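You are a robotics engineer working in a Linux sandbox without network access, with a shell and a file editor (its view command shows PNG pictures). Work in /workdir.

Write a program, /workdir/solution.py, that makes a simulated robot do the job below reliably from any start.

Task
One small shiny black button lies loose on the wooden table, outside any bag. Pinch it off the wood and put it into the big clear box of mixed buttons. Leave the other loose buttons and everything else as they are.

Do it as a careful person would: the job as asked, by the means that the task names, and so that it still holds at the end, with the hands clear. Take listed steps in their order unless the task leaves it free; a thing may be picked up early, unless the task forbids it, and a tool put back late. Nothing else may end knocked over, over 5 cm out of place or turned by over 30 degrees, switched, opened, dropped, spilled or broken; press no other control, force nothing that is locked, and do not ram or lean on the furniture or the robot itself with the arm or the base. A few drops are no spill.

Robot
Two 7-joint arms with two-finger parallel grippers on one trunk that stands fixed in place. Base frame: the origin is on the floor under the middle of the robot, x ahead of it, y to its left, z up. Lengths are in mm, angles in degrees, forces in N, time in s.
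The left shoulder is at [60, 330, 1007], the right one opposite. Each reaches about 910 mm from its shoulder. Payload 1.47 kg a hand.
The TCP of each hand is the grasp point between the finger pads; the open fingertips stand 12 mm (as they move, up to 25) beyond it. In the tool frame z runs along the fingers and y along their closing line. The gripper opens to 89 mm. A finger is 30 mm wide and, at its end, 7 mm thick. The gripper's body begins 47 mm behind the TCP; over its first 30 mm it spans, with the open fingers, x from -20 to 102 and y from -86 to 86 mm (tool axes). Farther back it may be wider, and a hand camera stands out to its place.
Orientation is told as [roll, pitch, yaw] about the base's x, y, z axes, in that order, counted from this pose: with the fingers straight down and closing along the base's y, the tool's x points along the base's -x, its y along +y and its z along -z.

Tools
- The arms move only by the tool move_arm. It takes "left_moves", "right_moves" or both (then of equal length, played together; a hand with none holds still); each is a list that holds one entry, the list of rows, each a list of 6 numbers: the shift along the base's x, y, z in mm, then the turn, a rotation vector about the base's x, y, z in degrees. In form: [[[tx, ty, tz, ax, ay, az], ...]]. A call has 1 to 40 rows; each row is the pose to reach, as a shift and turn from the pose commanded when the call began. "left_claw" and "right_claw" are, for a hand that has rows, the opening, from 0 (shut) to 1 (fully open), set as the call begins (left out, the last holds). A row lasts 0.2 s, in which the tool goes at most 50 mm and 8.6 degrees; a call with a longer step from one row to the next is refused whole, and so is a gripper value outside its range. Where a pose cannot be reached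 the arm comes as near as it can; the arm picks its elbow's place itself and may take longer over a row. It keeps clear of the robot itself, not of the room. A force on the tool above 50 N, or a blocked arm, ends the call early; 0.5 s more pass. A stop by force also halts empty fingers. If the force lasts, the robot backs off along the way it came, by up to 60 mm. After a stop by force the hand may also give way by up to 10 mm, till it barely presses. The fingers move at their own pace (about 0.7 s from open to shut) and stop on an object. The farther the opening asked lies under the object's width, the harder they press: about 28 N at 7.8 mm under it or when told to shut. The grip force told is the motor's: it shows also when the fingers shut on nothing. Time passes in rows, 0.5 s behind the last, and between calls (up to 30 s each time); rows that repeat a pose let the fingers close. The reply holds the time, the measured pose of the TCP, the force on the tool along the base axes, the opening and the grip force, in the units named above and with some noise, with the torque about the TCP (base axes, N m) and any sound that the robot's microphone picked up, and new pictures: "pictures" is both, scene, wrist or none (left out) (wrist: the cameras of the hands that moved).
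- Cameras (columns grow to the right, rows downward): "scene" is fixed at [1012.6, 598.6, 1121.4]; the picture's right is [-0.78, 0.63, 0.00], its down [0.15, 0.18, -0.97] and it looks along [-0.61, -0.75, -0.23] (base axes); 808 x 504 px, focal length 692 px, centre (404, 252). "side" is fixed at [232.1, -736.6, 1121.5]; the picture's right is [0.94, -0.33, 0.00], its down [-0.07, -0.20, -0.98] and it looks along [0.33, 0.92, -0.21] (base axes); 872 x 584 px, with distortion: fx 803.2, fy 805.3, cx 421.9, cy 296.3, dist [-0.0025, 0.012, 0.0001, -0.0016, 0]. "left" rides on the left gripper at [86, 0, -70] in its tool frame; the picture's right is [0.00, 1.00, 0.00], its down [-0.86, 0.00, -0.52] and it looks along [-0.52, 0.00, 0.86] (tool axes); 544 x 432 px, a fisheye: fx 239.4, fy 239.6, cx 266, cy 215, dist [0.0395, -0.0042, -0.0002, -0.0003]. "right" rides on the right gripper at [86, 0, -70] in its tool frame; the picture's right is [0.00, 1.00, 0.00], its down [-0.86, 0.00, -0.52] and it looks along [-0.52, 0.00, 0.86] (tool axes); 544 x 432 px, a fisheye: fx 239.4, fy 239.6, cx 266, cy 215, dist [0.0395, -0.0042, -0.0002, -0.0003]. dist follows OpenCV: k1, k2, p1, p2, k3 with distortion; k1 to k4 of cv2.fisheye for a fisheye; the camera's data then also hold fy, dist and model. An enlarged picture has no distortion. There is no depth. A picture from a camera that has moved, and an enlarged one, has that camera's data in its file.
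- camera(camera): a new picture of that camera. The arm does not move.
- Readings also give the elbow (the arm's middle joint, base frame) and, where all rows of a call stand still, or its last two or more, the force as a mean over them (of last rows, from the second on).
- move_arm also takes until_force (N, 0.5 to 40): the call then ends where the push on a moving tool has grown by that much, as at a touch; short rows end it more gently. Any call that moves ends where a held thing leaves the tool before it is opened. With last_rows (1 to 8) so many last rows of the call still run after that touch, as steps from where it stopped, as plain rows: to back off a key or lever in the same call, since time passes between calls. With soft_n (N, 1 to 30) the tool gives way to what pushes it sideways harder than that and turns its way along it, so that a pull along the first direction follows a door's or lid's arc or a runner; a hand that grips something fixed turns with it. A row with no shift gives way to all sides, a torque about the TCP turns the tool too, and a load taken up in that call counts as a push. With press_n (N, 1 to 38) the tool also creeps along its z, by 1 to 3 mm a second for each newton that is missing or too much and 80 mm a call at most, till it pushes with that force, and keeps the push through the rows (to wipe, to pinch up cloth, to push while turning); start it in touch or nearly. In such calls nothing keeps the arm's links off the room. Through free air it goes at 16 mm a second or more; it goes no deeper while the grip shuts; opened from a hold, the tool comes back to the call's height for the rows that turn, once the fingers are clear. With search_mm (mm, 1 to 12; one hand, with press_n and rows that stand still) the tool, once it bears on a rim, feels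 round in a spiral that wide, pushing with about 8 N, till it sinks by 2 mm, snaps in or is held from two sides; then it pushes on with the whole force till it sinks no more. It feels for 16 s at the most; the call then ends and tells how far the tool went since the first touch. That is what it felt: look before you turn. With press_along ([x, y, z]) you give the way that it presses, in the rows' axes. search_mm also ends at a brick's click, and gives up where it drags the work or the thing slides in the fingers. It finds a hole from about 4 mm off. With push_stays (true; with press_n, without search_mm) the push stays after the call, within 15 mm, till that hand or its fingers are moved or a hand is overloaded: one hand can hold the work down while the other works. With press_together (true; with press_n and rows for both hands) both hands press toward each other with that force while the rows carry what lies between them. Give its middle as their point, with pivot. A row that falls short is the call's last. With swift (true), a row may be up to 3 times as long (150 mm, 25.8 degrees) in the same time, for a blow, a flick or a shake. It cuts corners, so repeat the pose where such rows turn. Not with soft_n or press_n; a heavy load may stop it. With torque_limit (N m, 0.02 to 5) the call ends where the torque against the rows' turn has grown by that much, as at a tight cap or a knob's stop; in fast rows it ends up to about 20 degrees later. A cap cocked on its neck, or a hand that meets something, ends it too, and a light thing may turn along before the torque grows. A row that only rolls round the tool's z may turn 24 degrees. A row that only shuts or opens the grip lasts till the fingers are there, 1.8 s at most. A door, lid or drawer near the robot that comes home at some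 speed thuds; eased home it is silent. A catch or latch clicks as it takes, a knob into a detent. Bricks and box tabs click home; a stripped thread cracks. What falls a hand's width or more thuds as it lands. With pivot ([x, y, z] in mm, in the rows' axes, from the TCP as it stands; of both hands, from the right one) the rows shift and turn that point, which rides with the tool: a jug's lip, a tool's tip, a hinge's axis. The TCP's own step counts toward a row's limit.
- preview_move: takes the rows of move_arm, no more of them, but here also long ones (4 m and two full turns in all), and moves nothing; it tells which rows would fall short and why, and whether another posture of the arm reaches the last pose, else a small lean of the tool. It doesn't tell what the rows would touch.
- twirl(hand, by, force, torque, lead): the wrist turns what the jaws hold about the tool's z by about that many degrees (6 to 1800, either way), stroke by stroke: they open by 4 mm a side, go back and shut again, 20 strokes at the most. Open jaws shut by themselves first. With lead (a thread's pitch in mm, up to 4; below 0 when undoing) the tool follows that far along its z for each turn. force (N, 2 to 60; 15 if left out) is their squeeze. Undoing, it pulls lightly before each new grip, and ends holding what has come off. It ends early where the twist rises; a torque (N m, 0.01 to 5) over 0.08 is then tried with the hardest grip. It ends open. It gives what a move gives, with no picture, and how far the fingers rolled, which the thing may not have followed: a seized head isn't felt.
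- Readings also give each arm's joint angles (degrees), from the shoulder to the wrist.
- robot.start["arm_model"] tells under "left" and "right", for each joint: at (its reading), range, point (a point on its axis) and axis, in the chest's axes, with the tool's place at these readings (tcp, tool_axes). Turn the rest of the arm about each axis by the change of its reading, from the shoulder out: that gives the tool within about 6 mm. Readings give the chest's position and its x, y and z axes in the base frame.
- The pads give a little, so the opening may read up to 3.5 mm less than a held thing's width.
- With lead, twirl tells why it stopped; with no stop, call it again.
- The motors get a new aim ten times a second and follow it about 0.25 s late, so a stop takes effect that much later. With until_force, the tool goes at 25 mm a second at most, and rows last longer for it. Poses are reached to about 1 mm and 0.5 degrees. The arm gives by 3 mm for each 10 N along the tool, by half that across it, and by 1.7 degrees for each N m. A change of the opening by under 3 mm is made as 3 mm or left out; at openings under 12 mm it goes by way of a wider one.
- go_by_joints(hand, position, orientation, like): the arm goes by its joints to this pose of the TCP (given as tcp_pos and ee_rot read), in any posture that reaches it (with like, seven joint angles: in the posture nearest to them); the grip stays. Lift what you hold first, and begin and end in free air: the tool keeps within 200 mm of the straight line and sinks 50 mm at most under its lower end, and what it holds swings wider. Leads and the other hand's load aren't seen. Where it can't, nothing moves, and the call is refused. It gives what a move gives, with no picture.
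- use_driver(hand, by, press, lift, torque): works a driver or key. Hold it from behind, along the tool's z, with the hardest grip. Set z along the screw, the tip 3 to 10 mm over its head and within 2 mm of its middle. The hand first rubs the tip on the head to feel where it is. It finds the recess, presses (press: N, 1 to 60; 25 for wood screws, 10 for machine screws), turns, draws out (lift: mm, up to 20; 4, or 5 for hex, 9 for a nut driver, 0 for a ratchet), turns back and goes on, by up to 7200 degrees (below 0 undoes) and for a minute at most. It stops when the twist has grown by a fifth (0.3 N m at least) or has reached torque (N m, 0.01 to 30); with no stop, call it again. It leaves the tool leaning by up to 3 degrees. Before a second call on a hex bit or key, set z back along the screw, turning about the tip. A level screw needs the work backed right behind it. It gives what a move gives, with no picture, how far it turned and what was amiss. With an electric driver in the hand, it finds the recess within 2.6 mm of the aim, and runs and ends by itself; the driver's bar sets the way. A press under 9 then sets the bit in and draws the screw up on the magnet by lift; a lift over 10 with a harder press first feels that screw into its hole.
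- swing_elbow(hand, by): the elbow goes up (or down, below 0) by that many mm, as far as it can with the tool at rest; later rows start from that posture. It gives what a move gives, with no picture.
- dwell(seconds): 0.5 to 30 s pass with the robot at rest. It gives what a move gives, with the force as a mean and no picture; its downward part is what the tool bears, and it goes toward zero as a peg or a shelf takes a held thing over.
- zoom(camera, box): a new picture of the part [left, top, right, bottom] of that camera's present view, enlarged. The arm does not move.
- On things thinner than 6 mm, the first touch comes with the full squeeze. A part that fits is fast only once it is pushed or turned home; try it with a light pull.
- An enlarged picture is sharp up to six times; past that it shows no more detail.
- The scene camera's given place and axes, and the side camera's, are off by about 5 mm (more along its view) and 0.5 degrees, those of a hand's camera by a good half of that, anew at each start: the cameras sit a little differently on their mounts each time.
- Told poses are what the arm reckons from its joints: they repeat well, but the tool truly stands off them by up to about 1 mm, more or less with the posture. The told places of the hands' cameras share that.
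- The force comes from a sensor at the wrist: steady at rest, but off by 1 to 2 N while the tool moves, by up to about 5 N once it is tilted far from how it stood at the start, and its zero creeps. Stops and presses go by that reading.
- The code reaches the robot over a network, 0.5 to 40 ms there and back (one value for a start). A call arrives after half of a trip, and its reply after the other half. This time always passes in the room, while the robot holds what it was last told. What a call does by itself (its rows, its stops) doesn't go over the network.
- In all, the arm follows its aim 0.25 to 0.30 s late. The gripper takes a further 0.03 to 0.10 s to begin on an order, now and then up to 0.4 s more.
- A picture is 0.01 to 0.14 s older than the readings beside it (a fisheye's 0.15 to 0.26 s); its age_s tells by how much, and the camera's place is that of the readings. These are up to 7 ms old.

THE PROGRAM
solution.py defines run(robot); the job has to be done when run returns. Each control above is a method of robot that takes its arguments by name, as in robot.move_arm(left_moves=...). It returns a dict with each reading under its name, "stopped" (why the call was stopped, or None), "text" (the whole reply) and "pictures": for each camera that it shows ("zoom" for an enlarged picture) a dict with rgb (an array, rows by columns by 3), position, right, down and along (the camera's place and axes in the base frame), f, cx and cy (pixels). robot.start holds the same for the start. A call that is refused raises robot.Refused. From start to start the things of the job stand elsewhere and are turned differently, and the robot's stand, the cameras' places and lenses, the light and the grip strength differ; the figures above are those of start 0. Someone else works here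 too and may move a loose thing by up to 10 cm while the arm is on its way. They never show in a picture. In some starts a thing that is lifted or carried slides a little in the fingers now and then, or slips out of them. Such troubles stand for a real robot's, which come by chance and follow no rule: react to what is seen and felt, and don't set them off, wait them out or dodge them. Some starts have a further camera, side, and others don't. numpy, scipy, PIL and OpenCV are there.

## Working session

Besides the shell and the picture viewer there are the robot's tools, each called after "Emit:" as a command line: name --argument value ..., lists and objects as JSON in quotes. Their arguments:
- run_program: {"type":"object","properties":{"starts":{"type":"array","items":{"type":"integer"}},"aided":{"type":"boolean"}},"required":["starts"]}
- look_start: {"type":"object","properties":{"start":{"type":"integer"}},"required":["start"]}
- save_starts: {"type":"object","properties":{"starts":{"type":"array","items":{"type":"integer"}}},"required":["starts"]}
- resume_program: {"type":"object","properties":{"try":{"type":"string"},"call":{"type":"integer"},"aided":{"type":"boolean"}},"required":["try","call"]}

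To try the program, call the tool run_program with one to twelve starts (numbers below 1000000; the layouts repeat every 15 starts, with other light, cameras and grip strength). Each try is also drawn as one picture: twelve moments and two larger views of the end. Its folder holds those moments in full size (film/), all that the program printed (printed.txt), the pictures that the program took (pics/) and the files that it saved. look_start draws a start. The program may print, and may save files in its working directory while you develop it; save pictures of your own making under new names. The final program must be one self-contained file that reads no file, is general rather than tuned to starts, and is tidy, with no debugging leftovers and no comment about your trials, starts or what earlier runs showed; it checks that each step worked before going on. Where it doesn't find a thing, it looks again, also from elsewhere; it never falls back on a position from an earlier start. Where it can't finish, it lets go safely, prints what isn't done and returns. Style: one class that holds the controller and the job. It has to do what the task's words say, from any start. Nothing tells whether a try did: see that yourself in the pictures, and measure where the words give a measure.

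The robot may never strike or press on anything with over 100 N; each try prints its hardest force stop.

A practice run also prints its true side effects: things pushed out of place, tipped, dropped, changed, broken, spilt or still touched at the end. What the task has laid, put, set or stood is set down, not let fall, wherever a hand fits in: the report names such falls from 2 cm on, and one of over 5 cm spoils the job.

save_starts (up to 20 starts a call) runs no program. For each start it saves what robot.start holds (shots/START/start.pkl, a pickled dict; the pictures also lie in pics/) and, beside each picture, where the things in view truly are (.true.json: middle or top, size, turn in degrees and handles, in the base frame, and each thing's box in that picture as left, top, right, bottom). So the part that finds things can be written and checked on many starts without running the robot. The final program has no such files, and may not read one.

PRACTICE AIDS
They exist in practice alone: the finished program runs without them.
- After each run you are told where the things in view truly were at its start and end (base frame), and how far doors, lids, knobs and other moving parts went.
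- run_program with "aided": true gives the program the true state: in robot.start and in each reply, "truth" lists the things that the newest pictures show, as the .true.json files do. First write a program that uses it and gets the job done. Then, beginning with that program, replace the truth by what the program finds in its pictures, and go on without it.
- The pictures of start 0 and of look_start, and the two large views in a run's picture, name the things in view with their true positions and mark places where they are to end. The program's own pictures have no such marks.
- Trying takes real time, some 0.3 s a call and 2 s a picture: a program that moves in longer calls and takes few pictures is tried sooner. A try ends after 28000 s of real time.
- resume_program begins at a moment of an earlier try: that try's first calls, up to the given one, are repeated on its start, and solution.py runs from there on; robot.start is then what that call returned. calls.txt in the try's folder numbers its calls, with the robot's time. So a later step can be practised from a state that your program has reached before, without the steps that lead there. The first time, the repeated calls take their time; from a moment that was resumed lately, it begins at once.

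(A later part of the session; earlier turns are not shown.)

Emit:
run_program --starts '[80,83,84,86,89,94,122,128,134,135,99,79]' --aided true

```text
start 80: the program ran to its end; ended at 123 s after 96 calls; force stops 0; side effects: none; picture: runs/049_start80/film.png
truly, at the start (base frame, mm): small button middle [415.0, 275.0, 741.0], turned 134.0 degrees; button box middle [722.0, 0.0, 779.0], turned -44.0 degrees; baseball cap middle [577.0, 387.0, 768.0]; zip bag middle [581.0, 195.0, 740.0]; large button middle [608.0, 114.0, 742.0], turned 52.0 degrees
truly, at the end (base frame, mm): small button middle [680.0, -1.0, 795.0], turned 18.0 degrees; button box middle [722.0, 0.0, 779.0], turned -44.0 degrees
X(62:6) -22,-26,68>-25,-26,55 64d

start 83: the program ran to its end; ended at 133 s after 96 calls; force stops 0; side effects: none; picture: runs/049_start83/film.png
truly, at the start (base frame, mm): small button middle [450.0, 275.0, 741.0], turned -94.0 degrees; button box middle [722.0, 0.0, 779.0], turned -44.0 degrees; baseball cap middle [578.0, 387.0, 768.0]; zip bag middle [581.0, 195.0, 740.0]; large button middle [625.0, 142.0, 742.0], turned 12.0 degrees; large button middle [652.0, 157.0, 742.0], turned -28.0 degrees; large button middle [608.0, 114.0, 742.0], turned 52.0 degrees
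truly, at the end (base frame, mm): small button middle [669.0, 9.0, 784.0], turned 65.0 degrees; button box middle [722.0, 0.0, 779.0], turned -44.0 degrees
X,3(60:21) -29,-24,70>-37,-28,44 42d

start 84: the program ran to its end; ended at 125 s after 96 calls; force stops 0; side effects: none; picture: runs/049_start84/film.png
truly, at the start (base frame, mm): small button middle [421.0, 159.0, 741.0], turned 60.0 degrees; button box middle [722.0, -70.0, 779.0], turned -44.0 degrees; baseball cap middle [577.0, 317.0, 768.0]; zip bag middle [581.0, 124.0, 740.0]; large button middle [608.0, 44.0, 742.0], turned 52.0 degrees; large button middle [625.0, 71.0, 742.0], turned 12.0 degrees; large button middle [652.0, 87.0, 742.0], turned -28.0 degrees
truly, at the end (base frame, mm): small button middle [678.0, -75.0, 796.0], turned 141.0 degrees; button box middle [722.0, -70.0, 779.0], turned -44.0 degrees
(63:10) -24,-37,57>-25,-38,56 43d late slip

start 86: the program ran to its end; ended at 124 s after 96 calls; force stops 0; side effects: none; picture: runs/049_start86/film.png
truly, at the start (base frame, mm): small button middle [455.0, 189.0, 741.0], turned 50.0 degrees; button box middle [722.0, -71.0, 779.0], turned -44.0 degrees; baseball cap middle [578.0, 316.0, 768.0]; large button middle [608.0, 43.0, 742.0], turned 52.0 degrees
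truly, at the end (base frame, mm): small button middle [685.0, -74.0, 791.0], turned 41.0 degrees; button box middle [722.0, -71.0, 779.0], turned -44.0 degrees
X4(14:9)2(46:1) -14,-22,71>-20,-24,51 22d

start 89: the program ran to its end; ended at 123 s after 96 calls; force stops 0; side effects: none; picture: runs/049_start89/film.png
truly, at the start (base frame, mm): small button middle [421.0, 186.0, 741.0], turned -65.0 degrees; button box middle [722.0, -70.0, 779.0], turned -44.0 degrees; baseball cap middle [577.0, 317.0, 768.0]
truly, at the end (base frame, mm): small button middle [693.0, -78.0, 794.0], turned -68.0 degrees; button box middle [722.0, -70.0, 779.0], turned -44.0 degrees
X33(21:8)82(37:23) -15,-22,68>-15,-24,54 35d

start 94: the program ran to its end; ended at 49 s after 36 calls; force stops 0; side effects: small button was let fall 3 cm into its place; picture: runs/049_start94/film.png
truly, at the start (base frame, mm): small button middle [474.0, 209.0, 741.0], turned -42.0 degrees; button box middle [722.0, -70.0, 779.0], turned -44.0 degrees; large button middle [608.0, 44.0, 742.0], turned 52.0 degrees; large button middle [625.0, 71.0, 742.0], turned 12.0 degrees; baseball cap middle [577.0, 317.0, 768.0]; zip bag middle [581.0, 124.0, 740.0]; large button middle [652.0, 87.0, 742.0], turned -28.0 degrees
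truly, at the end (base frame, mm): small button middle [676.0, -44.0, 791.0], turned -47.0 degrees; button box middle [722.0, -70.0, 779.0], turned -44.0 degrees
none

start 122: the program ran to its end; ended at 123 s after 96 calls; force stops 0; side effects: none; picture: runs/049_start122/film.png
truly, at the start (base frame, mm): small button middle [536.0, 95.0, 741.0], turned 137.0 degrees; button box middle [722.0, -70.0, 779.0], turned -44.0 degrees; zip bag middle [581.0, 124.0, 740.0]; baseball cap middle [577.0, 317.0, 768.0]; large button middle [608.0, 44.0, 742.0], turned 52.0 degrees; large button middle [625.0, 71.0, 742.0], turned 12.0 degrees
truly, at the end (base frame, mm): small button middle [691.0, -75.0, 795.0], turned 128.0 degrees; button box middle [722.0, -70.0, 779.0], turned -44.0 degrees
X(62:24) -20,-21,75>-22,-22,54 28d

start 128: the program ran to its end; ended at 123 s after 96 calls; force stops 0; side effects: none; picture: runs/049_start128/film.png
truly, at the start (base frame, mm): small button middle [450.0, 275.0, 741.0], turned -94.0 degrees; button box middle [722.0, 0.0, 779.0], turned -44.0 degrees; baseball cap middle [577.0, 387.0, 768.0]; zip bag middle [581.0, 195.0, 740.0]; large button middle [608.0, 114.0, 742.0], turned 52.0 degrees; large button middle [625.0, 142.0, 742.0], turned 12.0 degrees
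truly, at the end (base frame, mm): small button middle [820.0, -6.0, 756.0], turned 47.0 degrees; button box middle [722.0, 0.0, 779.0], turned -44.0 degrees
X!XXX(8:6)54(48:1) -19,-22,71>71,67,16 47d

start 134: the program ran to its end; ended at 123 s after 96 calls; force stops 0; side effects: none; picture: runs/049_start134/film.png
truly, at the start (base frame, mm): small button middle [421.0, 186.0, 741.0], turned -65.0 degrees; button box middle [722.0, -70.0, 779.0], turned -44.0 degrees; baseball cap middle [577.0, 317.0, 768.0]; zip bag middle [581.0, 124.0, 740.0]; large button middle [608.0, 44.0, 742.0], turned 52.0 degrees; large button middle [625.0, 71.0, 742.0], turned 12.0 degrees; large button middle [652.0, 87.0, 742.0], turned -28.0 degrees
truly, at the end (base frame, mm): small button middle [697.0, -74.0, 793.0], turned -56.0 degrees; button box middle [722.0, -70.0, 779.0], turned -44.0 degrees
X(62:2) -17,-20,73>-16,-24,53 46d

start 135: the program ran to its end; ended at 122 s after 96 calls; force stops 0; side effects: none; picture: runs/049_start135/film.png
truly, at the start (base frame, mm): small button middle [443.0, 164.0, 741.0], turned 13.0 degrees; button box middle [652.0, -70.0, 779.0], turned -44.0 degrees; baseball cap middle [507.0, 317.0, 768.0]; large button middle [538.0, 44.0, 742.0], turned 52.0 degrees; large button middle [554.0, 71.0, 742.0], turned 12.0 degrees; zip bag middle [511.0, 124.0, 740.0]
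truly, at the end (base frame, mm): small button middle [615.0, -66.0, 794.0], turned -30.0 degrees; button box middle [652.0, -70.0, 779.0], turned -44.0 degrees
2(62:4) -22,-25,55>-22,-23,54 41d late slip

start 99: the program ran to its end; ended at 50 s after 36 calls; force stops 0; side effects: button black does not stay where it was left; small button was let fall 3 cm into its place; picture: runs/049_start99/film.png
truly, at the start (base frame, mm): small button middle [421.0, 159.0, 741.0], turned 60.0 degrees; button box middle [722.0, -71.0, 779.0], turned -44.0 degrees; baseball cap middle [578.0, 316.0, 768.0]; zip bag middle [581.0, 124.0, 740.0]; large button middle [625.0, 71.0, 742.0], turned 12.0 degrees; large button middle [608.0, 43.0, 742.0], turned 52.0 degrees; large button middle [652.0, 87.0, 742.0], turned -28.0 degrees; small button middle [692.0, 108.0, 741.0], turned 79.0 degrees; zip bag middle [720.0, 133.0, 741.0]; zip bag middle [752.0, 209.0, 741.0]; zip bag middle [752.0, 191.0, 740.0]
truly, at the end (base frame, mm): small button middle [667.0, -54.0, 787.0], turned 161.0 degrees; button box middle [722.0, -71.0, 779.0], turned -44.0 degrees
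none

start 79: the program ran to its end; ended at 125 s after 96 calls; force stops 0; side effects: none; picture: runs/049_start79/film.png
truly, at the start (base frame, mm): small button middle [474.0, 209.0, 741.0], turned -42.0 degrees; button box middle [722.0, -71.0, 779.0], turned -44.0 degrees; baseball cap middle [578.0, 316.0, 768.0]; large button middle [608.0, 43.0, 742.0], turned 52.0 degrees; large button middle [625.0, 71.0, 742.0], turned 12.0 degrees; zip bag middle [581.0, 124.0, 740.0]; large button middle [652.0, 87.0, 742.0], turned -28.0 degrees
truly, at the end (base frame, mm): small button middle [682.0, -66.0, 796.0], turned 130.0 degrees; button box middle [722.0, -71.0, 779.0], turned -44.0 degrees
X(62:11) -12,-18,75>-32,-24,56 72d
```

```bash
cd /workdir; ls; cat job.py
```

```text
__pycache__
base.py
blobs.pkl
cases.pkl
cmp.pkl
data.py
devwrap.py
dl.py
exp1.py
exp10.py
exp11.py
exp12.py
exp13.py
exp2.py
exp3.py
exp4.py
exp5.py
exp6.py
exp7.py
exp8.py
exp9.py
exph.py
explore8.py
geo.py
hd.py
heaps.pkl
jaws.pkl
job.py
job_try.py
job_v1.py
job_v2.py
job_v3.py
job_v4.py
job_v5.py
job_v6.py
job_v7.py
job_v8.py
job_v9.py
mont.py
ov.py
pics
ref.pkl
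runs
shots
solution.py
spots.pkl
start0
t1.py
t10.py
t11.py
t12.py
t13.py
t14.py
t15.py
t16.py
t17.py
t18.py
t19.py
t2.py
t20.py
t21.py
t22.py
t23.py
t24.py
t25.py
t26.py
t3.py
t30.py
t31.py
t32.py
t33.py
t34.py
t35.py
t36.py
t37.py
t38.py
t39.py
t4.py
t40.py
t41.py
t42.py
t5.py
t50.py
t51.py
t52.py
t53.py
t54.py
t55.py
t56.py
t57.py
t58.py
t59.py
t6.py
t60.py
t61.py
t62.py
t7.py
t8.py
t9.py
v
vis.py
"""Pinch the loose black button off the table and set it down in the box of mixed buttons.

The left hand does the job; the right one stands aside and keeps its camera on the box.
Lengths are in mm, angles in degrees and forces in N.
"""
import cv2
import numpy as np
from scipy import ndimage
from scipy.spatial.transform import Rotation

# The things of the job.
BUTTON_WIDTH, BUTTON_THICKNESS = 12.0, 3.0
BOX_SIZE, BOX_HEIGHT, RIM_WIDTH = np.array([262.0, 178.0]), 78.0, 15.0

# The hand, in tool axes.
TOOL_DOWN = np.diag([-1.0, 1.0, -1.0])
CAMERA_MOUNT = np.array([86.0, 0.0, -70.0])
FULL_OPENING, OPENING = 89.0, 24.0
TIP = 25.3  # how far the fingertips stand beyond the TCP at small openings
FINGER_WIDTH, FINGER_THICKNESS = 30.0, 7.0
TIP_EDGE = 13.1  # x of the fingertips' outline as the hand's camera sees it
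# Its parts as (height over the fingertips, least x, most x, half width along y).
HAND_PARTS = [(0, -15, 15, 19), (17, -15, 15, 27), (38, -20, 20, 45), (45, -20, 20, 58),
              (72, -20, 40, 62), (85, -20, 102, 62)]

# The arms.
SHOULDERS = {"left": (60.0, 330.0), "right": (60.0, -330.0)}
UPRIGHT_REACH = 705.0  # how far from its shoulder an arm holds the tool upright
HAND_LENGTH = 220.0  # reach gained for each radian that the tool leans out
WRIST_RANGE = 165.0  # how far the last joint may roll either way

# Where the hands look from, as (x, y, yaw); the left hand's places come in stereo pairs.
LOOK_Z = 1040.0
WATCH_POST = (620.0, -350.0, 5.0)
LOOKOUTS = [((650.0, 130.0, 45.0), (530.0, 150.0, 45.0)),
            ((700.0, 330.0, 45.0), (600.0, 390.0, 45.0)),
            ((400.0, 300.0, 90.0), (400.0, 180.0, 90.0)),
            ((620.0, 0.0, 10.0), (500.0, 0.0, 10.0))]
ELBOW_UP = [20.0, 0.0, 0.0, 100.0, 0.0, 80.0, -115.0]  # a posture far from the joints' ends
MAP_CENTRE, MAP_HALF, MAP_STEP = (620.0, 100.0), 480.0, 3.0

WOOD, FILM = 0.28, 0.12  # least warmth of bare wood, and of wood seen through film
BOX_MATCH = 0.45  # least score of a fit that counts as the box
FREE = 0.7  # a button lies free if wood or film makes up this part of the ground around it
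CLEARANCE = 10.0  # kept between the moving hand and whatever is under it
CROSSING = BOX_HEIGHT + 7.0  # height of the fingertips as they carry the button over the rim
HOVER = BOX_HEIGHT + 25.0  # fingertips this high pass well over everything on the table
HEAP_DIP = 2.0  # how far the fingertips go below the highest buttons in the box
WELL_INSIDE = 40.0  # what is let go this far inside the rim lands on the heap
TOUCH = 3.0
ATTEMPTS, MISSES = 20, 8


def turn(yaw):
    cos, sin = np.cos(np.radians(yaw)), np.sin(np.radians(yaw))
    return np.array([[cos, -sin], [sin, cos]])


def tool_plane(yaw):
    """The x and y axes of the upright tool, as columns in the base's x and y."""
    return turn(yaw) @ TOOL_DOWN[:2, :2]


def square_grid(centre, half, step):
    ticks = np.arange(-half, half + step / 2, step)
    return np.dstack(np.meshgrid(centre[0] + ticks, centre[1] + ticks, indexing="ij"))


def at_height(points, z):
    return np.concatenate([points, np.full((*np.shape(points)[:-1], 1), z)], axis=-1)


def lean(places, hand="left"):
    """Rotation vectors (radians) that lean the tool out as far as it takes to reach places."""
    outward = np.asarray(places)[..., :2] - SHOULDERS[hand]
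    distance = np.linalg.norm(outward, axis=-1, keepdims=True)
    angle = np.clip((distance - UPRIGHT_REACH) / HAND_LENGTH, 0.0, 0.7)
    return angle * np.cross(at_height(outward / distance, 0.0), [0.0, 0.0, 1.0])


def tip_drop(place):
    """How far the lower fingertip hangs under the TCP at this place."""
    angle = np.linalg.norm(lean(place))
    return TIP * np.cos(angle) + (OPENING / 2 + FINGER_THICKNESS) * np.sin(angle)


def sample(layer, grid, points):
    """The values that a layer over a square grid has at these points."""
    cells = (points - grid[0, 0]) / (grid[1, 0, 0] - grid[0, 0, 0])
    return ndimage.map_coordinates(layer, np.moveaxis(cells, -1, 0), order=0, mode="nearest")


def peak(score):
    return np.unravel_index(np.argmax(score), score.shape)


def blur(image, sigma):
    return cv2.GaussianBlur(image.astype(np.float32), (0, 0), sigma)


def mean_under(image, mask):
    """For each pixel, the image's mean under the mask centred on it."""
    kernel = (mask / mask.sum()).astype(np.float32)
    return cv2.filter2D(image.astype(np.float32), -1, kernel, borderType=cv2.BORDER_CONSTANT)


def morph(mask, operation, diameter):
    size = int(round(diameter)) | 1
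    disc = cv2.getStructuringElement(cv2.MORPH_ELLIPSE, (size, size))
    return cv2.morphologyEx(mask.astype(np.uint8), operation, disc) > 0


def warmth(image):
    """Red against blue, whatever the brightness: high on wood, 0 on grey, below 0 on blue."""
    return (image[..., 0] - image[..., 2]) / (image[..., 0] + image[..., 2] + 12.0)


def woody(image, least=WOOD):
    red, green, blue = np.moveaxis(image, -1, 0)
    hue = (green - blue) / np.maximum(red - blue, 1.0)
    return (warmth(image) > least) & (hue > 0.25) & (hue < 0.85)


def detail(image, fine, coarse):
    grey = np.log(image.mean(axis=-1) + 12.0)
    return blur(grey, fine) - blur(grey, coarse)


def project(picture, points):
    """Pixel columns and rows of base-frame points, and whether they lie in the picture."""
    axes = np.array([picture["right"], picture["down"], picture["along"]])
    x, y, z = np.moveaxis((points - picture["position"]) @ axes.T, -1, 0)
    radius = np.hypot(x, y) + 1e-9
    angle = np.arctan2(radius, z)
    if picture.get("model") == "fisheye":
        reach = angle * np.polyval([*picture["dist"][::-1], 1.0], angle ** 2)
    else:
        reach = radius / np.maximum(z, 1e-3)
    column = picture["cx"] + picture["f"] * reach * x / radius
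    row = picture["cy"] + picture.get("fy", picture["f"]) * reach * y / radius
    rows, columns = picture["rgb"].shape[:2]
    inside = (column > 0) & (column < columns - 1) & (row > 0) & (row < rows - 1)
    return column, row, inside & (angle < np.radians(61.0))


def behind_hand(picture, points):
    """Which points the hand, opened to OPENING, hides from its own camera."""
    x, y, z = np.moveaxis((points - picture["position"]) @ picture["tool"], -1, 0)
    scale = (CAMERA_MOUNT[0] - FINGER_WIDTH / 2) / np.maximum(-x, 1e-6)
    across, depth = np.abs(y * scale), CAMERA_MOUNT[2] + z * scale
    fingers = across < np.interp(depth, [-30, -15, 5, TIP], [62, 34, 29, 22])
    return (depth < -30) | (fingers & (depth < TIP + 5))


def colours_at(picture, points):
    column, row, inside = project(picture, points)
    image = cv2.remap(picture["rgb"], np.float32(column), np.float32(row), cv2.INTER_LINEAR)
    return image.astype(np.float32), inside


def top_view(picture, grid, z):
    """The picture laid onto a level grid at height z, and where it shows that grid."""
    points = at_height(grid, z)
    image, inside = colours_at(picture, points)
    return image, inside & ~behind_hand(picture, points)


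def likeness(pair, grid, z):
    """How well two pictures agree at each grid point, if what they show there is at height z."""
    (first, seen_first), (second, seen_second) = (top_view(p, grid, z) for p in pair)
    a, b = detail(first, 0.7, 4.0), detail(second, 0.7, 4.0)
    spread = np.sqrt((blur(a * a, 3.0) + 1e-4) * (blur(b * b, 3.0) + 1e-4))
    return blur(a * b, 3.0) / spread * (seen_first & seen_second), woody(first) & woody(second)


def table_height(pair, grid):
    """The height at which the wood in two pictures agrees best, or None."""
    levels = np.arange(LOOK_Z - 500.0, LOOK_Z - 150.0, 3.0)
    scores = []
    for z in levels:
        agreement, wood = likeness(pair, grid, z)
        scores.append(agreement[wood].sum() / max(wood.sum(), 2000))
    return levels[np.argmax(scores)] if max(scores) > 0.4 else None


def stereo_heights(pair, grid, table_z, step):
    """How high over the table the things on a grid stand; NaN where the pictures don't tell."""
    heights = np.arange(0.0, BOX_HEIGHT + 8.0, step)
    agreement = np.array([likeness(pair, grid, table_z + height)[0] for height in heights])
    return np.where(agreement.max(axis=0) > 0.6, heights[agreement.argmax(axis=0)], np.nan)


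def fit_box(picture, grid, table_z):
    """(score, middle, yaw) of the best bright rim of the box's size around a busy filling."""
    step = grid[1, 0, 0] - grid[0, 0, 0]
    image, seen = top_view(picture, grid, table_z + BOX_HEIGHT)
    slope = np.gradient(blur(np.log(image[..., 2] + 15.0), 3.0 / step), step)
    hessian = np.array([np.gradient(part, step) for part in slope])
    busy = np.sqrt(blur(detail(image, 1.5 / step, 6.0 / step) ** 2, 6.0 / step)) * seen
    busy = np.minimum(busy / np.percentile(busy[seen], 95), 1.0)
    around = square_grid((0.0, 0.0), 56 * step, step)
    best = (0.0, None, None)
    for yaw in range(-90, 90, 2):
        outward = np.abs(around @ turn(yaw)) - BOX_SIZE / 2
        bends = [np.einsum("i,ijkl,j->kl", axis, hessian, axis) for axis in turn(yaw).T]
        rim = 0.0
        for across, along in ((0, 1), (1, 0)):
            ridge = np.clip((-bends[across] - np.abs(bends[along])) / 0.005, 0.0, 1.0) * seen
            sides = (np.abs(outward[..., across] + 4.0) < 2.0) & (outward[..., along] < -30.0)
            rim = rim + mean_under(ridge, sides) / 2
        score = rim * mean_under(busy, (outward < -25.0).all(axis=-1))
        if score.max() > best[0]:
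            best = (score.max(), grid[peak(score)], yaw)
    return best


def black_buttons(picture, centre, half, table_z):
    """Every dark, colourless spot of the button's size that has some wood or film around it."""
    step = 0.4
    grid = square_grid(centre, half, step)
    image, seen = top_view(picture, grid, table_z + BUTTON_THICKNESS)
    image = blur(image, 1.0)
    red = image[..., 0]
    ground = cv2.morphologyEx(red, cv2.MORPH_CLOSE, np.ones((int(22 / step),) * 2, np.uint8))
    dark = seen & ((red < 0.45 * ground) | ((red < 0.62 * ground) & (warmth(image) < 0.2)))
    dark = morph(morph(dark, cv2.MORPH_CLOSE, 2.0 / step), cv2.MORPH_OPEN, 2.0 / step)
    # The seams between the boards are dark too, but brown.
    colourless = morph(dark & (warmth(image) < 0.3), cv2.MORPH_OPEN, 2.0 / step)
    labels = ndimage.label(dark & morph(colourless, cv2.MORPH_DILATE, 6.0 / step))[0]
    pad, found = int(8 / step), []
    for label, bounds in enumerate(ndimage.find_objects(labels), 1):
        if any(part.start < pad or part.stop > len(grid) - pad for part in bounds):
            continue
        window = tuple(slice(part.start - pad, part.stop + pad) for part in bounds)
        spot, patch = labels[window] == label, image[window]
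        outward = ndimage.distance_transform_edt(~spot) * step
        ring = (outward > 2.5) & (outward < 7.0)
        around = np.median(patch[ring], axis=0)
        body = spot & (warmth(patch) < max(0.55 * warmth(around), 0.12))  # without its shadow
        if not max(16.0 / step ** 2, 0.3 * spot.sum()) < body.sum() < 240.0 / step ** 2:
            continue
        points, colour = grid[window][body], np.median(patch[body], axis=0)
        spread, axes = np.linalg.eigh(np.cov(points.T))
        width, length = 4 * np.sqrt(np.abs(spread))
        free = woody(patch, FILM)[ring].mean()
        if (7.0 < length < 21.0 and free > 0.35 and seen[window][ring].mean() > 0.9
                and warmth(colour) > -0.2 and colour.max() < 0.55 * around.mean()):
            found.append({"place": points.mean(axis=0), "axis": axes[:, 1], "free": free,
                          "on_edge": width < 0.7 * length,
                          "on_wood": woody(patch)[ring].mean() > 0.8})
    return found


def between_jaws(picture, opening, aim):
    """The button's tool x and y near `aim`, measured from the fingertips around it, or None."""
    grid = square_grid((0.0, 0.0), 32.0, 0.25)
    points = picture["tcp"] + at_height(grid, TIP) @ picture["tool"].T
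    image = blur(colours_at(picture, points)[0], 1.0)
    # The ground is warmer than the button and the fingers, or, where film covers it, brighter.
    ground = np.maximum(warmth(image), 0.0) + 0.3 * np.log(image[..., 0] + 12.0)
    x, y = np.moveaxis(grid, -1, 0)
    back, out = TIP_EDGE - x, np.abs(y) - opening / 2
    tips = (back > 0) & (back < 4) & (out > 0) & (out < FINGER_THICKNESS)
    beside = (back > -3) & (back < 4) & (out > -3) & (out < FINGER_THICKNESS + 4) & ~tips
    score = mean_under(ground, beside) - mean_under(ground, tips)
    score *= np.abs(grid).max(axis=-1) < 10.0
    if score.max() < 0.18:
        return None
    camera_error = grid[peak(score)]
    flat = np.hypot(x, y) - BUTTON_WIDTH / 2
    on_edge = np.maximum(np.abs(x) - 6.5, np.abs(y) - BUTTON_THICKNESS / 2)
    best, found = 0.18, None
    for outline, parallax in ((flat, 3.0), (on_edge, 8.5)):
        places = grid - camera_error + [parallax, 0.0]
        in_gap = (np.abs(places - aim) < [10.0, opening / 2 - 4.0]).all(axis=-1)
        beside = (outline > 0.5) & (outline < 2.0)
        score = (mean_under(ground, beside) - mean_under(ground, outline < 0.0)) * in_gap
        if score.max() > best:
            best, found = score.max(), places[peak(score)]
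    return found


def hand_underside(yaw, margin):
    """Points under the hand's parts, from the TCP, and their heights over the fingertips."""
    points = square_grid((0.0, 0.0), 120.0, MAP_STEP).reshape(-1, 2)
    x, y = (points @ tool_plane(yaw)).T
    heights = np.full(len(points), np.inf)
    for height, least, most, half in reversed(HAND_PARTS):
        heights[(x > least - margin) & (x < most + margin) & (np.abs(y) < half + margin)] = height
    return points[np.isfinite(heights)], heights[np.isfinite(heights)]


def sight_lines():
    """Points on the camera's lines of sight to the fingertips: tool x and y, and height."""
    tips = np.array([[TIP_EDGE + 4.0, side * (OPENING / 2 + 4.0), 0.0] for side in (-1, 0, 1)])
    camera = [*CAMERA_MOUNT[:2], TIP - CAMERA_MOUNT[2]]
    lines = tips + np.linspace(0.2, 1.0, 20)[:, None, None] * (camera - tips)
    return lines[..., :2], lines[..., 2]


class ButtonJob:
    def __init__(self, robot):
        self.robot = robot
        self.state = robot.start
< truncated lines 407-554 >
...(pair, grid, self.seen_z, 1.0), -self.outside_box(grid)
        if np.isfinite(heights[inside > 55.0]).mean() < 0.5:
            return False
        self.heap_top = min(np.nanpercentile(heights[inside > 55.0], 97), BOX_HEIGHT)
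        depth = np.clip(np.nan_to_num(self.heap_top - heights, nan=15.0), 0.0, 15.0)
        depth = np.where(inside > 62.0, blur(depth, 9.0 / step), np.inf)
        fall = depth + OPENING / 2 * np.linalg.norm(lean(grid), axis=-1)
        self.landing = (grid[peak(-fall)] - middle) @ turn(yaw)
        return True

    def survey(self):
        """Map the table, find the box on it and measure how high the buttons lie in it."""
        for self.lookouts in LOOKOUTS:
            pair = [self.look_from(lookout) for lookout in self.lookouts]
            self.table_z = self.seen_z = self.seen_z or table_height(pair, self.map)
            if self.table_z is None:
                continue
            for picture in pair:
                self.map_wood(picture)
            self.map_relief(pair)
            self.first_pictures += pair
            fits = [fit_box(picture, self.map, self.table_z) for picture in pair]
            score, *self.box = max(fits, key=lambda fit: fit[0])
            if score > BOX_MATCH and self.measure_heap(pair):
                return
        raise RuntimeError("the box of buttons was not found on the table")

    def follow_box(self):
        """Check with the right hand's camera that nobody has moved the box."""
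        score, middle, yaw = fit_box(self.look("right"), self.map, self.table_z)
        if score > BOX_MATCH and np.linalg.norm(middle - self.box[0]) > 30.0:
            self.box = [middle, yaw]

    def outside_box(self, points):
        """How far points lie outside the box's rim, seen from above; below 0 inside."""
        middle, yaw = self.box
        return (np.abs((points - middle) @ turn(yaw)) - BOX_SIZE / 2).max(axis=-1)

    def in_box(self, spot):
        """The place on the table of a spot given in the box's axes."""
        middle, yaw = self.box
        return middle + turn(yaw) @ spot

    def obstacles(self):
        """The map of how high things stand; what could not be measured counts as tall."""
        heights = np.where(self.wood | (self.inland < 2 * MAP_STEP), 0.0, self.relief)
        gap, nearest = ndimage.distance_transform_edt(np.isnan(heights), return_indices=True)
        heights = np.where(gap * MAP_STEP < 15.0, heights[tuple(nearest)], BOX_HEIGHT)
        heights = ndimage.median_filter(heights, size=5)
        heights[self.outside_box(self.map) < 0.0] = BOX_HEIGHT
        heights[self.outside_box(self.map) < -RIM_WIDTH] = self.heap_top
        return np.minimum(heights, BOX_HEIGHT)

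    def buttons_on_table(self, picture, centre, half):
        """The black buttons on the table that an enlarged part of this picture shows."""
        close_up = self.enlarge(picture, centre, half, self.table_z)
        buttons = black_buttons(close_up, centre, half, self.table_z) if close_up else []
        return [{**button, "picture": close_up} for button in buttons
                if self.outside_box(button["place"]) > -10.0
                and sample(self.inland, self.map, button["place"][None])[0]
                > (-5.0 if button["free"] > FREE else 10.0)]

    def is_new(self, button):
        """Whether the first pictures show nothing as black where this button lies now."""
        grid = square_grid(button["place"], 12.0, 1.0)
        views = [top_view(picture, grid, self.seen_z)
                 for picture in [button["picture"], *self.first_pictures]]
        tones = [blur(image.max(axis=-1) + 2.0 * np.ptp(image, axis=-1), 1.5)[seen].min()
                 for image, seen in views if seen.mean() > 0.8]
        return len(tones) > 1 and min(tones[1:]) > 1.5 * tones[0]

    def is_loose(self, button):
        """Whether this is surely the loose button, and not one in a bag."""
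        moved = np.linalg.norm(button["place"] - self.last_place)
        return button["on_wood"] or (button["free"] > FREE
                                     and (moved < 3 * BUTTON_WIDTH or self.is_new(button)))

    def scan(self, picture):
        """Yield the black buttons in the left camera's view, going through it tile by tile."""
        pitch = 0.6 * (picture["position"][2] - self.table_z)
        ahead = picture["position"][:2] + 0.2 * pitch * turn(self.yaw)[:, 0]
        tiles = square_grid(ahead, pitch, pitch).reshape(-1, 2)
        for centre in sorted(tiles, key=lambda tile: np.linalg.norm(tile - ahead)):
            image, seen = top_view(picture, square_grid(centre, pitch / 2, 3.0), self.table_z)
            if (seen & woody(image)).mean() > 0.02:
                yield from self.buttons_on_table(picture, centre, pitch / 2 + 20.0)

    def sightings(self):
        """Yield the black buttons seen from where the hand is, then from every lookout."""
        yield from self.scan(self.look())
        for lookouts in LOOKOUTS:
            pair = []
            for lookout in lookouts:
                pair.append(self.look_from(lookout))
                self.map_wood(pair[-1])
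                yield from self.scan(pair[-1])
            self.map_relief(pair)

    def search(self):
        """The loose button, else the likeliest one that has come to lie among things; or None."""
        newcomers = []
        for button in self.sightings():
            if self.is_loose(button):
                return button
            if self.is_new(button):
                newcomers.append(button)
        return max(newcomers, key=lambda button: button["free"], default=None)

    # Pinching

    def plan_pinch(self, button):
        """The yaw, and the button's place along the pads, that leave the hand the most room."""
        place, step = button["place"], 0.5
        grid = square_grid(place, 45.0, step)
        image, seen = top_view(button["picture"], grid, self.table_z)
        warm = warmth(blur(image, 1.0))
        distance = np.linalg.norm(grid - place, axis=-1)
        ground = np.median(warm[(distance > 9.0) & (distance < 14.0)])
        foreign = seen & (warm < 0.72 * ground) & (distance > 9.0)
        foreign = morph(foreign, cv2.MORPH_OPEN, 1.5 / step) | (distance > 60.0)
        crowding = np.clip(1.0 - ndimage.distance_transform_edt(~foreign) * step / 5.0, 0.0, 1.0)
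        sweep = square_grid((0.0, 0.0), OPENING / 2 + FINGER_THICKNESS, 1.0).reshape(-1, 2)
        sweep = sweep[np.abs(sweep[:, 0]) <= FINGER_WIDTH / 2]
        obstacles = self.obstacles()
        sight, sight_heights = sight_lines()
        yaws, plans = np.arange(-20, 325, 5), []
        rolls = self.state["left_joint angles"][-1] + yaws - self.yaw
        for yaw in yaws[np.abs(rolls) < WRIST_RANGE]:
            axes = tool_plane(yaw)
            points, heights = hand_underside(yaw, 3.0 + len(self.missed_yaws))
            points, heights = points[heights > 20.0], heights[heights > 20.0]
            # A button that shoots out of the jaws goes along their closing line.
            shot = sample(self.inland, self.map, place + np.outer([-40.0, 40.0], axes[:, 1])).min()
            cost = max(50.0 - shot, 0.0) / 5.0 + abs(yaw - 45.0) / 60.0
            cost += sum(abs(yaw - missed) < 15.0 for missed in self.missed_yaws)
            if button["on_edge"]:
                cost += 200.0 * (button["axis"] @ axes[:, 1]) ** 2
            for offset in range(-11, 12):
                centre = place - offset * axes[:, 0]
                clash = sample(obstacles, self.map, centre + points) - heights
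                crowd = sample(crowding, grid, centre + sweep @ axes.T).sum()
                hidden = sample(obstacles, self.map, centre + sight @ axes.T) > sight_heights
                plans.append((cost + offset ** 2 / 12.0 + crowd / 8.0 + 10.0 * hidden.any()
                              + np.maximum(clash, 0.0).sum() / 20.0, yaw, offset))
        return min(plans)[1:]

    def straddle(self, place, yaw, offset):
        """Stand the open fingers on the table on both sides of the button."""
        axes, aim = tool_plane(yaw), np.array([offset, 0.0])
        self.travel(self.over(place - axes @ aim, HOVER), yaw)
        felt = self.table_z != self.seen_z
        for _ in range(3):
            if not self.feel_down(-20.0) or self.tip_height() > (5.0 if felt else 18.0):
                return False
            tips = self.tcp() - [0.0, 0.0, TIP]
            picture = self.enlarge(self.look(), tips[:2], 30.0, tips[2])
            seen = between_jaws(picture, self.opening(), aim)
            if seen is None:
                return False
            error = seen - aim
            if np.abs(error).max() < 2.5:
                self.table_z = min(self.table_z, tips[2]) if felt else tips[2]
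                return True
            self.travel([self.tcp() + [0.0, 0.0, 16.0], self.tcp() + [*(axes @ error), 16.0]])
        return False

    def squeeze(self):
        """Shut the fingers while they bear lightly on what is under them."""
        self.stay(press_n=TOUCH)
        self.stay(4, opening=0.0, press_n=TOUCH)

    def step_up(self):
        """Stand the fingertips on a larger button that the black one lies on."""
        self.stay(4, opening=OPENING)
        self.move(self.over(self.tcp()[:2], 2 * BUTTON_THICKNESS))
        self.stay(4, opening=BUTTON_WIDTH + 3.0)
        self.feel_down(0.0)

    def pinch(self, button):
        """Look at the button from straight above, then take it between the fingertips."""
        self.last_place = place = button["place"]
        self.rise()
        aside = place - CAMERA_MOUNT[0] * tool_plane(self.yaw)[:, 0]
        self.travel(self.over(aside, HOVER), opening=OPENING)
        buttons = [seen for seen in self.buttons_on_table(self.look(), place, 70.0)
                   if np.linalg.norm(seen["place"] - place) < 30.0]
        if not buttons:
            return False
        button = max(buttons, key=lambda seen: seen["free"])
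        yaw, offset = self.plan_pinch(button)
        if self.straddle(button["place"], yaw, offset):
            self.squeeze()
            if self.opening() > BUTTON_WIDTH + 6.0:
                self.step_up()
                self.squeeze()
            by_faces = button["on_edge"] and abs(self.opening() - BUTTON_THICKNESS) < 1.0
            if self.holding() and (by_faces or self.opening() > BUTTON_WIDTH - 4.0):
                return True
        self.missed_yaws.append(yaw)
        return False

    # Carrying

    def route(self, goal):
        """TCP positions of a low way to the goal, round tall things and back from the edge."""
        obstacles = self.obstacles()
        lowest = np.zeros_like(obstacles)
        points, heights = hand_underside(self.yaw, CLEARANCE)
        for height in np.unique(heights):
            cells = np.rint(points[heights == height] / MAP_STEP).astype(int) + 40
            footprint = np.zeros((81, 81), np.uint8)
            footprint[tuple(cells.T)] = 1
            lowest = np.maximum(lowest, cv2.dilate(obstacles, footprint) - height)
        toll = 1.0 + lowest / 10.0 + np.clip(50.0 - self.inland, 0.0, None) / 15.0
        toll += 20.0 * np.linalg.norm(lean(self.map), axis=-1)
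        start = self.tcp()[:2]
        bends = square_grid((start + goal) / 2, 240.0, 15.0).reshape(-1, 1, 2)
        t = np.linspace(0.0, 1.0, 121)[:, None]
        curves = (1 - t) ** 2 * start + 2 * t * (1 - t) * bends + t ** 2 * goal
        steps = np.linalg.norm(np.gradient(curves, axis=1), axis=-1)
        best = np.argmin((sample(toll, self.map, curves) * steps).sum(axis=1))
        curve, way = curves[best], np.cumsum(steps[best])
        needed = np.minimum(sample(lowest, self.map, curve) + CLEARANCE, CROSSING)
        count = min(int(way[-1] / 22.0) + 2, 30)
        stops, stride = np.linspace(way[0], way[-1], count, retstep=True)
        # The arm lags behind its aim, so it starts to climb a whole stride early.
        return [self.over(curve[np.abs(way - stop).argmin()],
                          needed[(way > stop - stride / 2) & (way < stop + stride)].max())
                for stop in stops]

    def carry(self):
        """Take the button over the rim, as low as is safe all the way; False if it slips out."""
        self.follow_box()
        for _ in range(3):
            self.move(self.route(self.in_box(self.landing)))
            if self.holding():
                self.follow_box()
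            if not self.holding():
                return False
            if self.outside_box(self.tcp()[:2]) < -WELL_INSIDE:
                return True
        raise RuntimeError("the hand did not get over the box")

    def lower_to_heap(self):
        """Bring the button down to the others; fingers that dig in would bring some of them out."""
        self.feel_down(self.heap_top - HEAP_DIP)
        if self.holding() and self.tip_height() > self.heap_top + 5.0:
            raise RuntimeError("the fingers did not get down to the buttons in the box")

    def table_is_clear(self):
        """Draw the hand back and see that the button lies nowhere outside the box."""
        picture = self.look_from(self.lookouts[1])
        return not any(map(self.is_loose, self.scan(picture))) and not self.thud

    # The job

    def put_button_in_box(self):
        over_box = False
        for _ in range(ATTEMPTS):
            button = self.search()
            if not button and self.thud:
                raise RuntimeError("it was heard to fall and was not found again")
            if not button and over_box:
                print("The button slipped out over the box and is nowhere on the table.")
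                return
            if not button:
                raise RuntimeError("no loose black button was found on the table")
            self.thud = False
            if self.pinch(button) and self.carry():
                self.lower_to_heap()
            self.last_place = self.tcp()[:2]
            self.let_go()
            inside = -self.outside_box(self.last_place)
            if inside > WELL_INSIDE and self.table_is_clear():
                return
            if len(self.missed_yaws) == MISSES:
                raise RuntimeError("it could not be pinched where it lies")
            over_box = inside > -CLEARANCE
        raise RuntimeError("the button would not stay in the fingers")

    def back_out(self):
        """Lay a button that is still held back on the table, and lift the hand clear."""
        if self.holding():
            self.move(self.route(self.last_place))
            self.feel_down(-20.0)
        self.let_go()

    def run(self):
        try:
            self.get_ready()
            self.survey()
            self.put_button_in_box()
            print("Done: the black button is in the box.")
        except (RuntimeError, self.robot.Refused) as reason:
            print(f"Not done: the black button is not in the box, since {reason}.")
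            self.back_out()


def run(robot):
    ButtonJob(robot).run()
```

```bash
cd /workdir; cat exp13.py; echo -------; cat devwrap.py; echo ------; cat t51.py; echo; echo -----; cat t62.py
```

```text
import pickle
class Y(ButtonJob):
    def take(self, reply):
        ButtonJob.take(self, reply)
        b = [t for t in reply.get("truth") or [] if t["name"] == "small button" and t["size"][0] == 12.0]
        if b and reply.get("time_s"):
            b = b * 2
            self.rec.append((reply["time_s"], *b[0]["centre"], b[0]["tilt"], *b[1]["centre"], b[1]["tilt"]))
    def true_pinch(self, k):
        self.look_from(LOOKOUTS[0][1]); self.look(); self.stay()
        place = np.array(self.rec[-1][1 + 4 * k:3 + 4 * k]); self.last_place = place
        if self.outside_box(place) < -12 or self.rec[-1][3 + 4 * k] < 730 or self.rec[-1][3 + 4 * k] > 748: return None
        pic = self.enlarge(self.look(), place, 70.0, self.table_z)
        if pic is None: return None
        yaw, offset = self.plan_pinch({"place": place, "picture": pic, "on_edge": False, "axis": np.zeros(2)})
        if k:
            self.travel(self.over(place - tool_plane(yaw) @ [offset, 0.0], HOVER), yaw); self.feel_down(-20)
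            if self.tip_height() > 4: self.missed_yaws.append(yaw); return False
        elif not self.straddle(place, yaw, offset): self.missed_yaws.append(yaw); return False
        self.squeeze()
        if self.holding() and self.opening() > 8: return True
        self.missed_yaws.append(yaw); return False
    def one(self, k, spot, tamp, gap, hold=10.0, T=30):
        self.missed_yaws = []
        for _ in range(4 if k == 0 else 3):
            r = self.true_pinch(k)
            if r is None: return "none"
            if spot is not None: self.landing = np.array(spot, float) + np.random.default_rng().uniform(-4, 4, 2)
            if r and self.carry(): break
            self.let_go()
        else: return "nopinch"
        self.feel_down(self.heap_top + tamp)
        if gap != tamp: self.move(self.over(self.tcp()[:2], self.heap_top + gap))
        if hold: self.take(self.robot.dwell(seconds=hold))
        i = len(self.rec) - 1; late = "" if self.holding() else " late slip"
        self.let_go(); self.travel([*LOOKOUTS[0][1][:2], LOOK_Z], 45.0)
        n = len(self.rec) - i
        for _ in range(T): self.take(self.robot.dwell(seconds=0.5))
        R = np.array(self.rec[i:]); P = R[:, 1 + 4 * k:4 + 4 * k]; tilt = R[:, 4 + 4 * k]
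        d = np.linalg.norm(np.diff(P, axis=0), axis=1); dt = np.abs(np.diff(tilt))
        s = "".join("!" if v > 40 else "X" if v >= 9.5 else str(int(round(v))) if v > 1.5 else "," if v > 0 or t > 1 else "." for v, t in zip(d, dt))
        L = np.c_[(P[:, :2] - self.box[0]) @ turn(self.box[1]), P[:, 2] - 740]
        self.marks.append((k, i, len(self.rec)))
        import re; s = re.sub(r"[.,]{4,}", lambda m: f"({len(m[0])}:{m[0].count(',')})", s)
        return f"{s} " + ">".join(",".join(f"{v:.0f}" for v in L[j]) for j in (0, -1)) + f" {min(tilt[-1], 180 - tilt[-1]):.0f}d" + late + (" GONE" if len(R) < n + T else "")
    def go(self, variants):
        self.rec, self.marks = [], []; self.get_ready(); self.survey()
        try:
            for k, v in enumerate(variants):
                print(self.one(k, *v))
        finally:
            pickle.dump((self.rec, self.marks, self.box), open("y.pkl", "wb"))
        self.rise(); self.move([300.0, 620.0, 1150.0], 150.0)
-------


# ---- development wrapper ----
import pickle, time as _time, sys as _sys
_run = run
class _Proxy:
    def __init__(s, r):
        s._r = r; s.start = r.start; s.Refused = r.Refused; s.log = [("start", "start", {}, r.start)]; s.f = open("log.txt", "w")
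    def __getattr__(s, n):
        def f(**k):
            fr = _sys._getframe(1); names = []
            while fr and fr.f_code.co_name not in ("run", "put_button_in_box"): names.append(fr.f_code.co_name); fr = fr.f_back
            tag = "/".join(x for x in names[::-1] if x not in ("play", "<listcomp>", "move"))
            o = getattr(s._r, n)(**k)
            s.log.append((tag, n, k, o))
            b = [(t["centre"], t.get("tilt")) for t in o.get("truth", []) or [] if t["name"] == "small button" and t["size"][0] == 12.0][:1]
            rows = len((k.get("left_moves") or [[]])[0])
            print(len(s.log) - 1, tag, n, rows or "", o.get("time_s"), (o.get("stopped") or "")[:75], o.get("left_tcp_pos", ""), o.get("left_ee_rot", [""] * 3)[2], o.get("left_contact_force", ""), o.get("left_gripper_width", ""), o.get("left_gripper_force", ""), o.get("heard") or "", b or "", file=s.f, flush=True)
            return o
        return f
def _trace(cls, name, px):
    g = getattr(cls, name) if cls else globals()[name]
    def w(*a, **k):
        r = g(*a, **k)
        with np.printoptions(precision=1, suppress=True):
            extra = ""
            if name in ("carry", "pinch", "table_is_clear"):
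                j = px.job = a[0]; extra = f"h={j.tip_height():.0f} w={j.state['left_gripper_width']} out={j.outside_box(j.tcp()[:2]):.0f}"
                if not r: px.short.append(f"{name}:NO({extra})")
            if name == "buttons_on_table":
                if r: print("   >> seen", [{k: v for k, v in b.items() if k != "picture"} for b in r], file=px.f, flush=True)
            else: print("   >>", name, np.array(r).round(0).tolist() if name == "route" else r, extra, file=px.f, flush=True)
        return r
    if cls: setattr(cls, name, w)
    else: globals()[name] = w
def run(robot):
    px = _Proxy(robot); px.short = []
    for n in ("measure_heap", "plan_pinch", "route", "buttons_on_table", "carry", "pinch", "table_is_clear"): _trace(ButtonJob, n, px)
    for n in ("between_jaws", "fit_box", "table_height"): _trace(None, n, px)
    try:
        _run(px); j = px.job
        tr = [(t, o["time_s"], [x["centre"] for x in o["truth"] if x["name"] == "small button" and x["size"][0] == 12.0]) for t, n, k, o in px.log if n in ("move_arm", "dwell") and o.get("truth")]
        last = max(i for i, (t, s, c) in enumerate(tr) if "carry" in t or "lower" in t)
        c = np.array([c[0] for t, s, c in tr[last:] if c]); L = (c[:, :2] - j.box[0]) @ turn(j.box[1])
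        px.short.append(f"at {L[0][0]:.0f},{L[0][1]:.0f} z {c[0][2]-740:.0f}>{c[-1][2]-740:.0f} d " + ",".join(f"{v:.0f}" for v in np.linalg.norm(np.diff(c, axis=0), axis=1)) + f" t={tr[-1][1]-tr[last][1]:.1f}")
    finally:
        print(" ".join(px.short))
        if KEEP:
            for t, n, k, o in px.log:
                for p in o.get("pictures", {}).values(): p["rgb"] = cv2.imencode(".jpg", p["rgb"], [1, 97])[1]
            pickle.dump(px.log, open("log.pkl", "wb"))
KEEP = False
------
import pickle,glob,numpy as np,job as J
np.set_printoptions(suppress=True,precision=0,linewidth=200)
n=0
for r in sorted(glob.glob('runs/0*')):
    try: L=pickle.load(open(r+'/log.pkl','rb'))
    except Exception: continue
    if len(L[0])!=4 or not L[0][3].get('truth'): continue
    box=[t for t in L[0][3]['truth'] if 'box' in t['name'] and t.get('size') and t['size'][0]>200]
    if not box: continue
    c=np.array(box[0]['centre'][:2]); R=J.turn(-44)
    for i,(t,nm,k,o) in enumerate(L):
        if 'left the tool' in (o.get('stopped') or ''):
            p=np.array(o['left_tcp_pos']); e=None
            for t2,n2,k2,o2 in L[i+1:i+30]:
                if 'pinch' in t2 and 'straddle' in t2: break
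                b=[x['centre'] for x in o2.get('truth') or [] if x['name']=='small button' and x['size'][0]==12.0] if o2.get('pictures') else []
                if b: e=np.array(b[0]); break
            h=p[2]-765.3
            if h>20: print(r[5:],'h',round(h),'at',(p[:2]-c)@R,'end',None if e is None else ((e[:2]-c)@R,round(e[2]-740)))
            else: n+=1; print('   low',r[5:],'at',(p[:2]-c)@R,'d',None if e is None else (e[:2]-p[:2])@R)

-----
import pickle,numpy as np,glob,sys
for r in sorted(sum((glob.glob(f'runs/{a}_*') for a in sys.argv[1:]),[])):
    try: rec,marks,box=pickle.load(open(r+'/y.pkl','rb'))
    except Exception: continue
    R=np.array(rec)
    for k,i,j in marks:
        P=R[i+1:,1+4*k:4+4*k]; t=R[i+1:,0]-R[i,0]; d=np.linalg.norm(np.diff(P,axis=0),axis=1)
        print(r[5:],k,f"T={t[-1]:.0f}",[f"2nd@{R[m[1],0]-R[i,0]:.0f}" for m in marks if m[0]>k],' '.join(f"{t[n+1]:.0f}s:{d[n]:.0f}" for n in np.nonzero(d>2.5)[0]))
```

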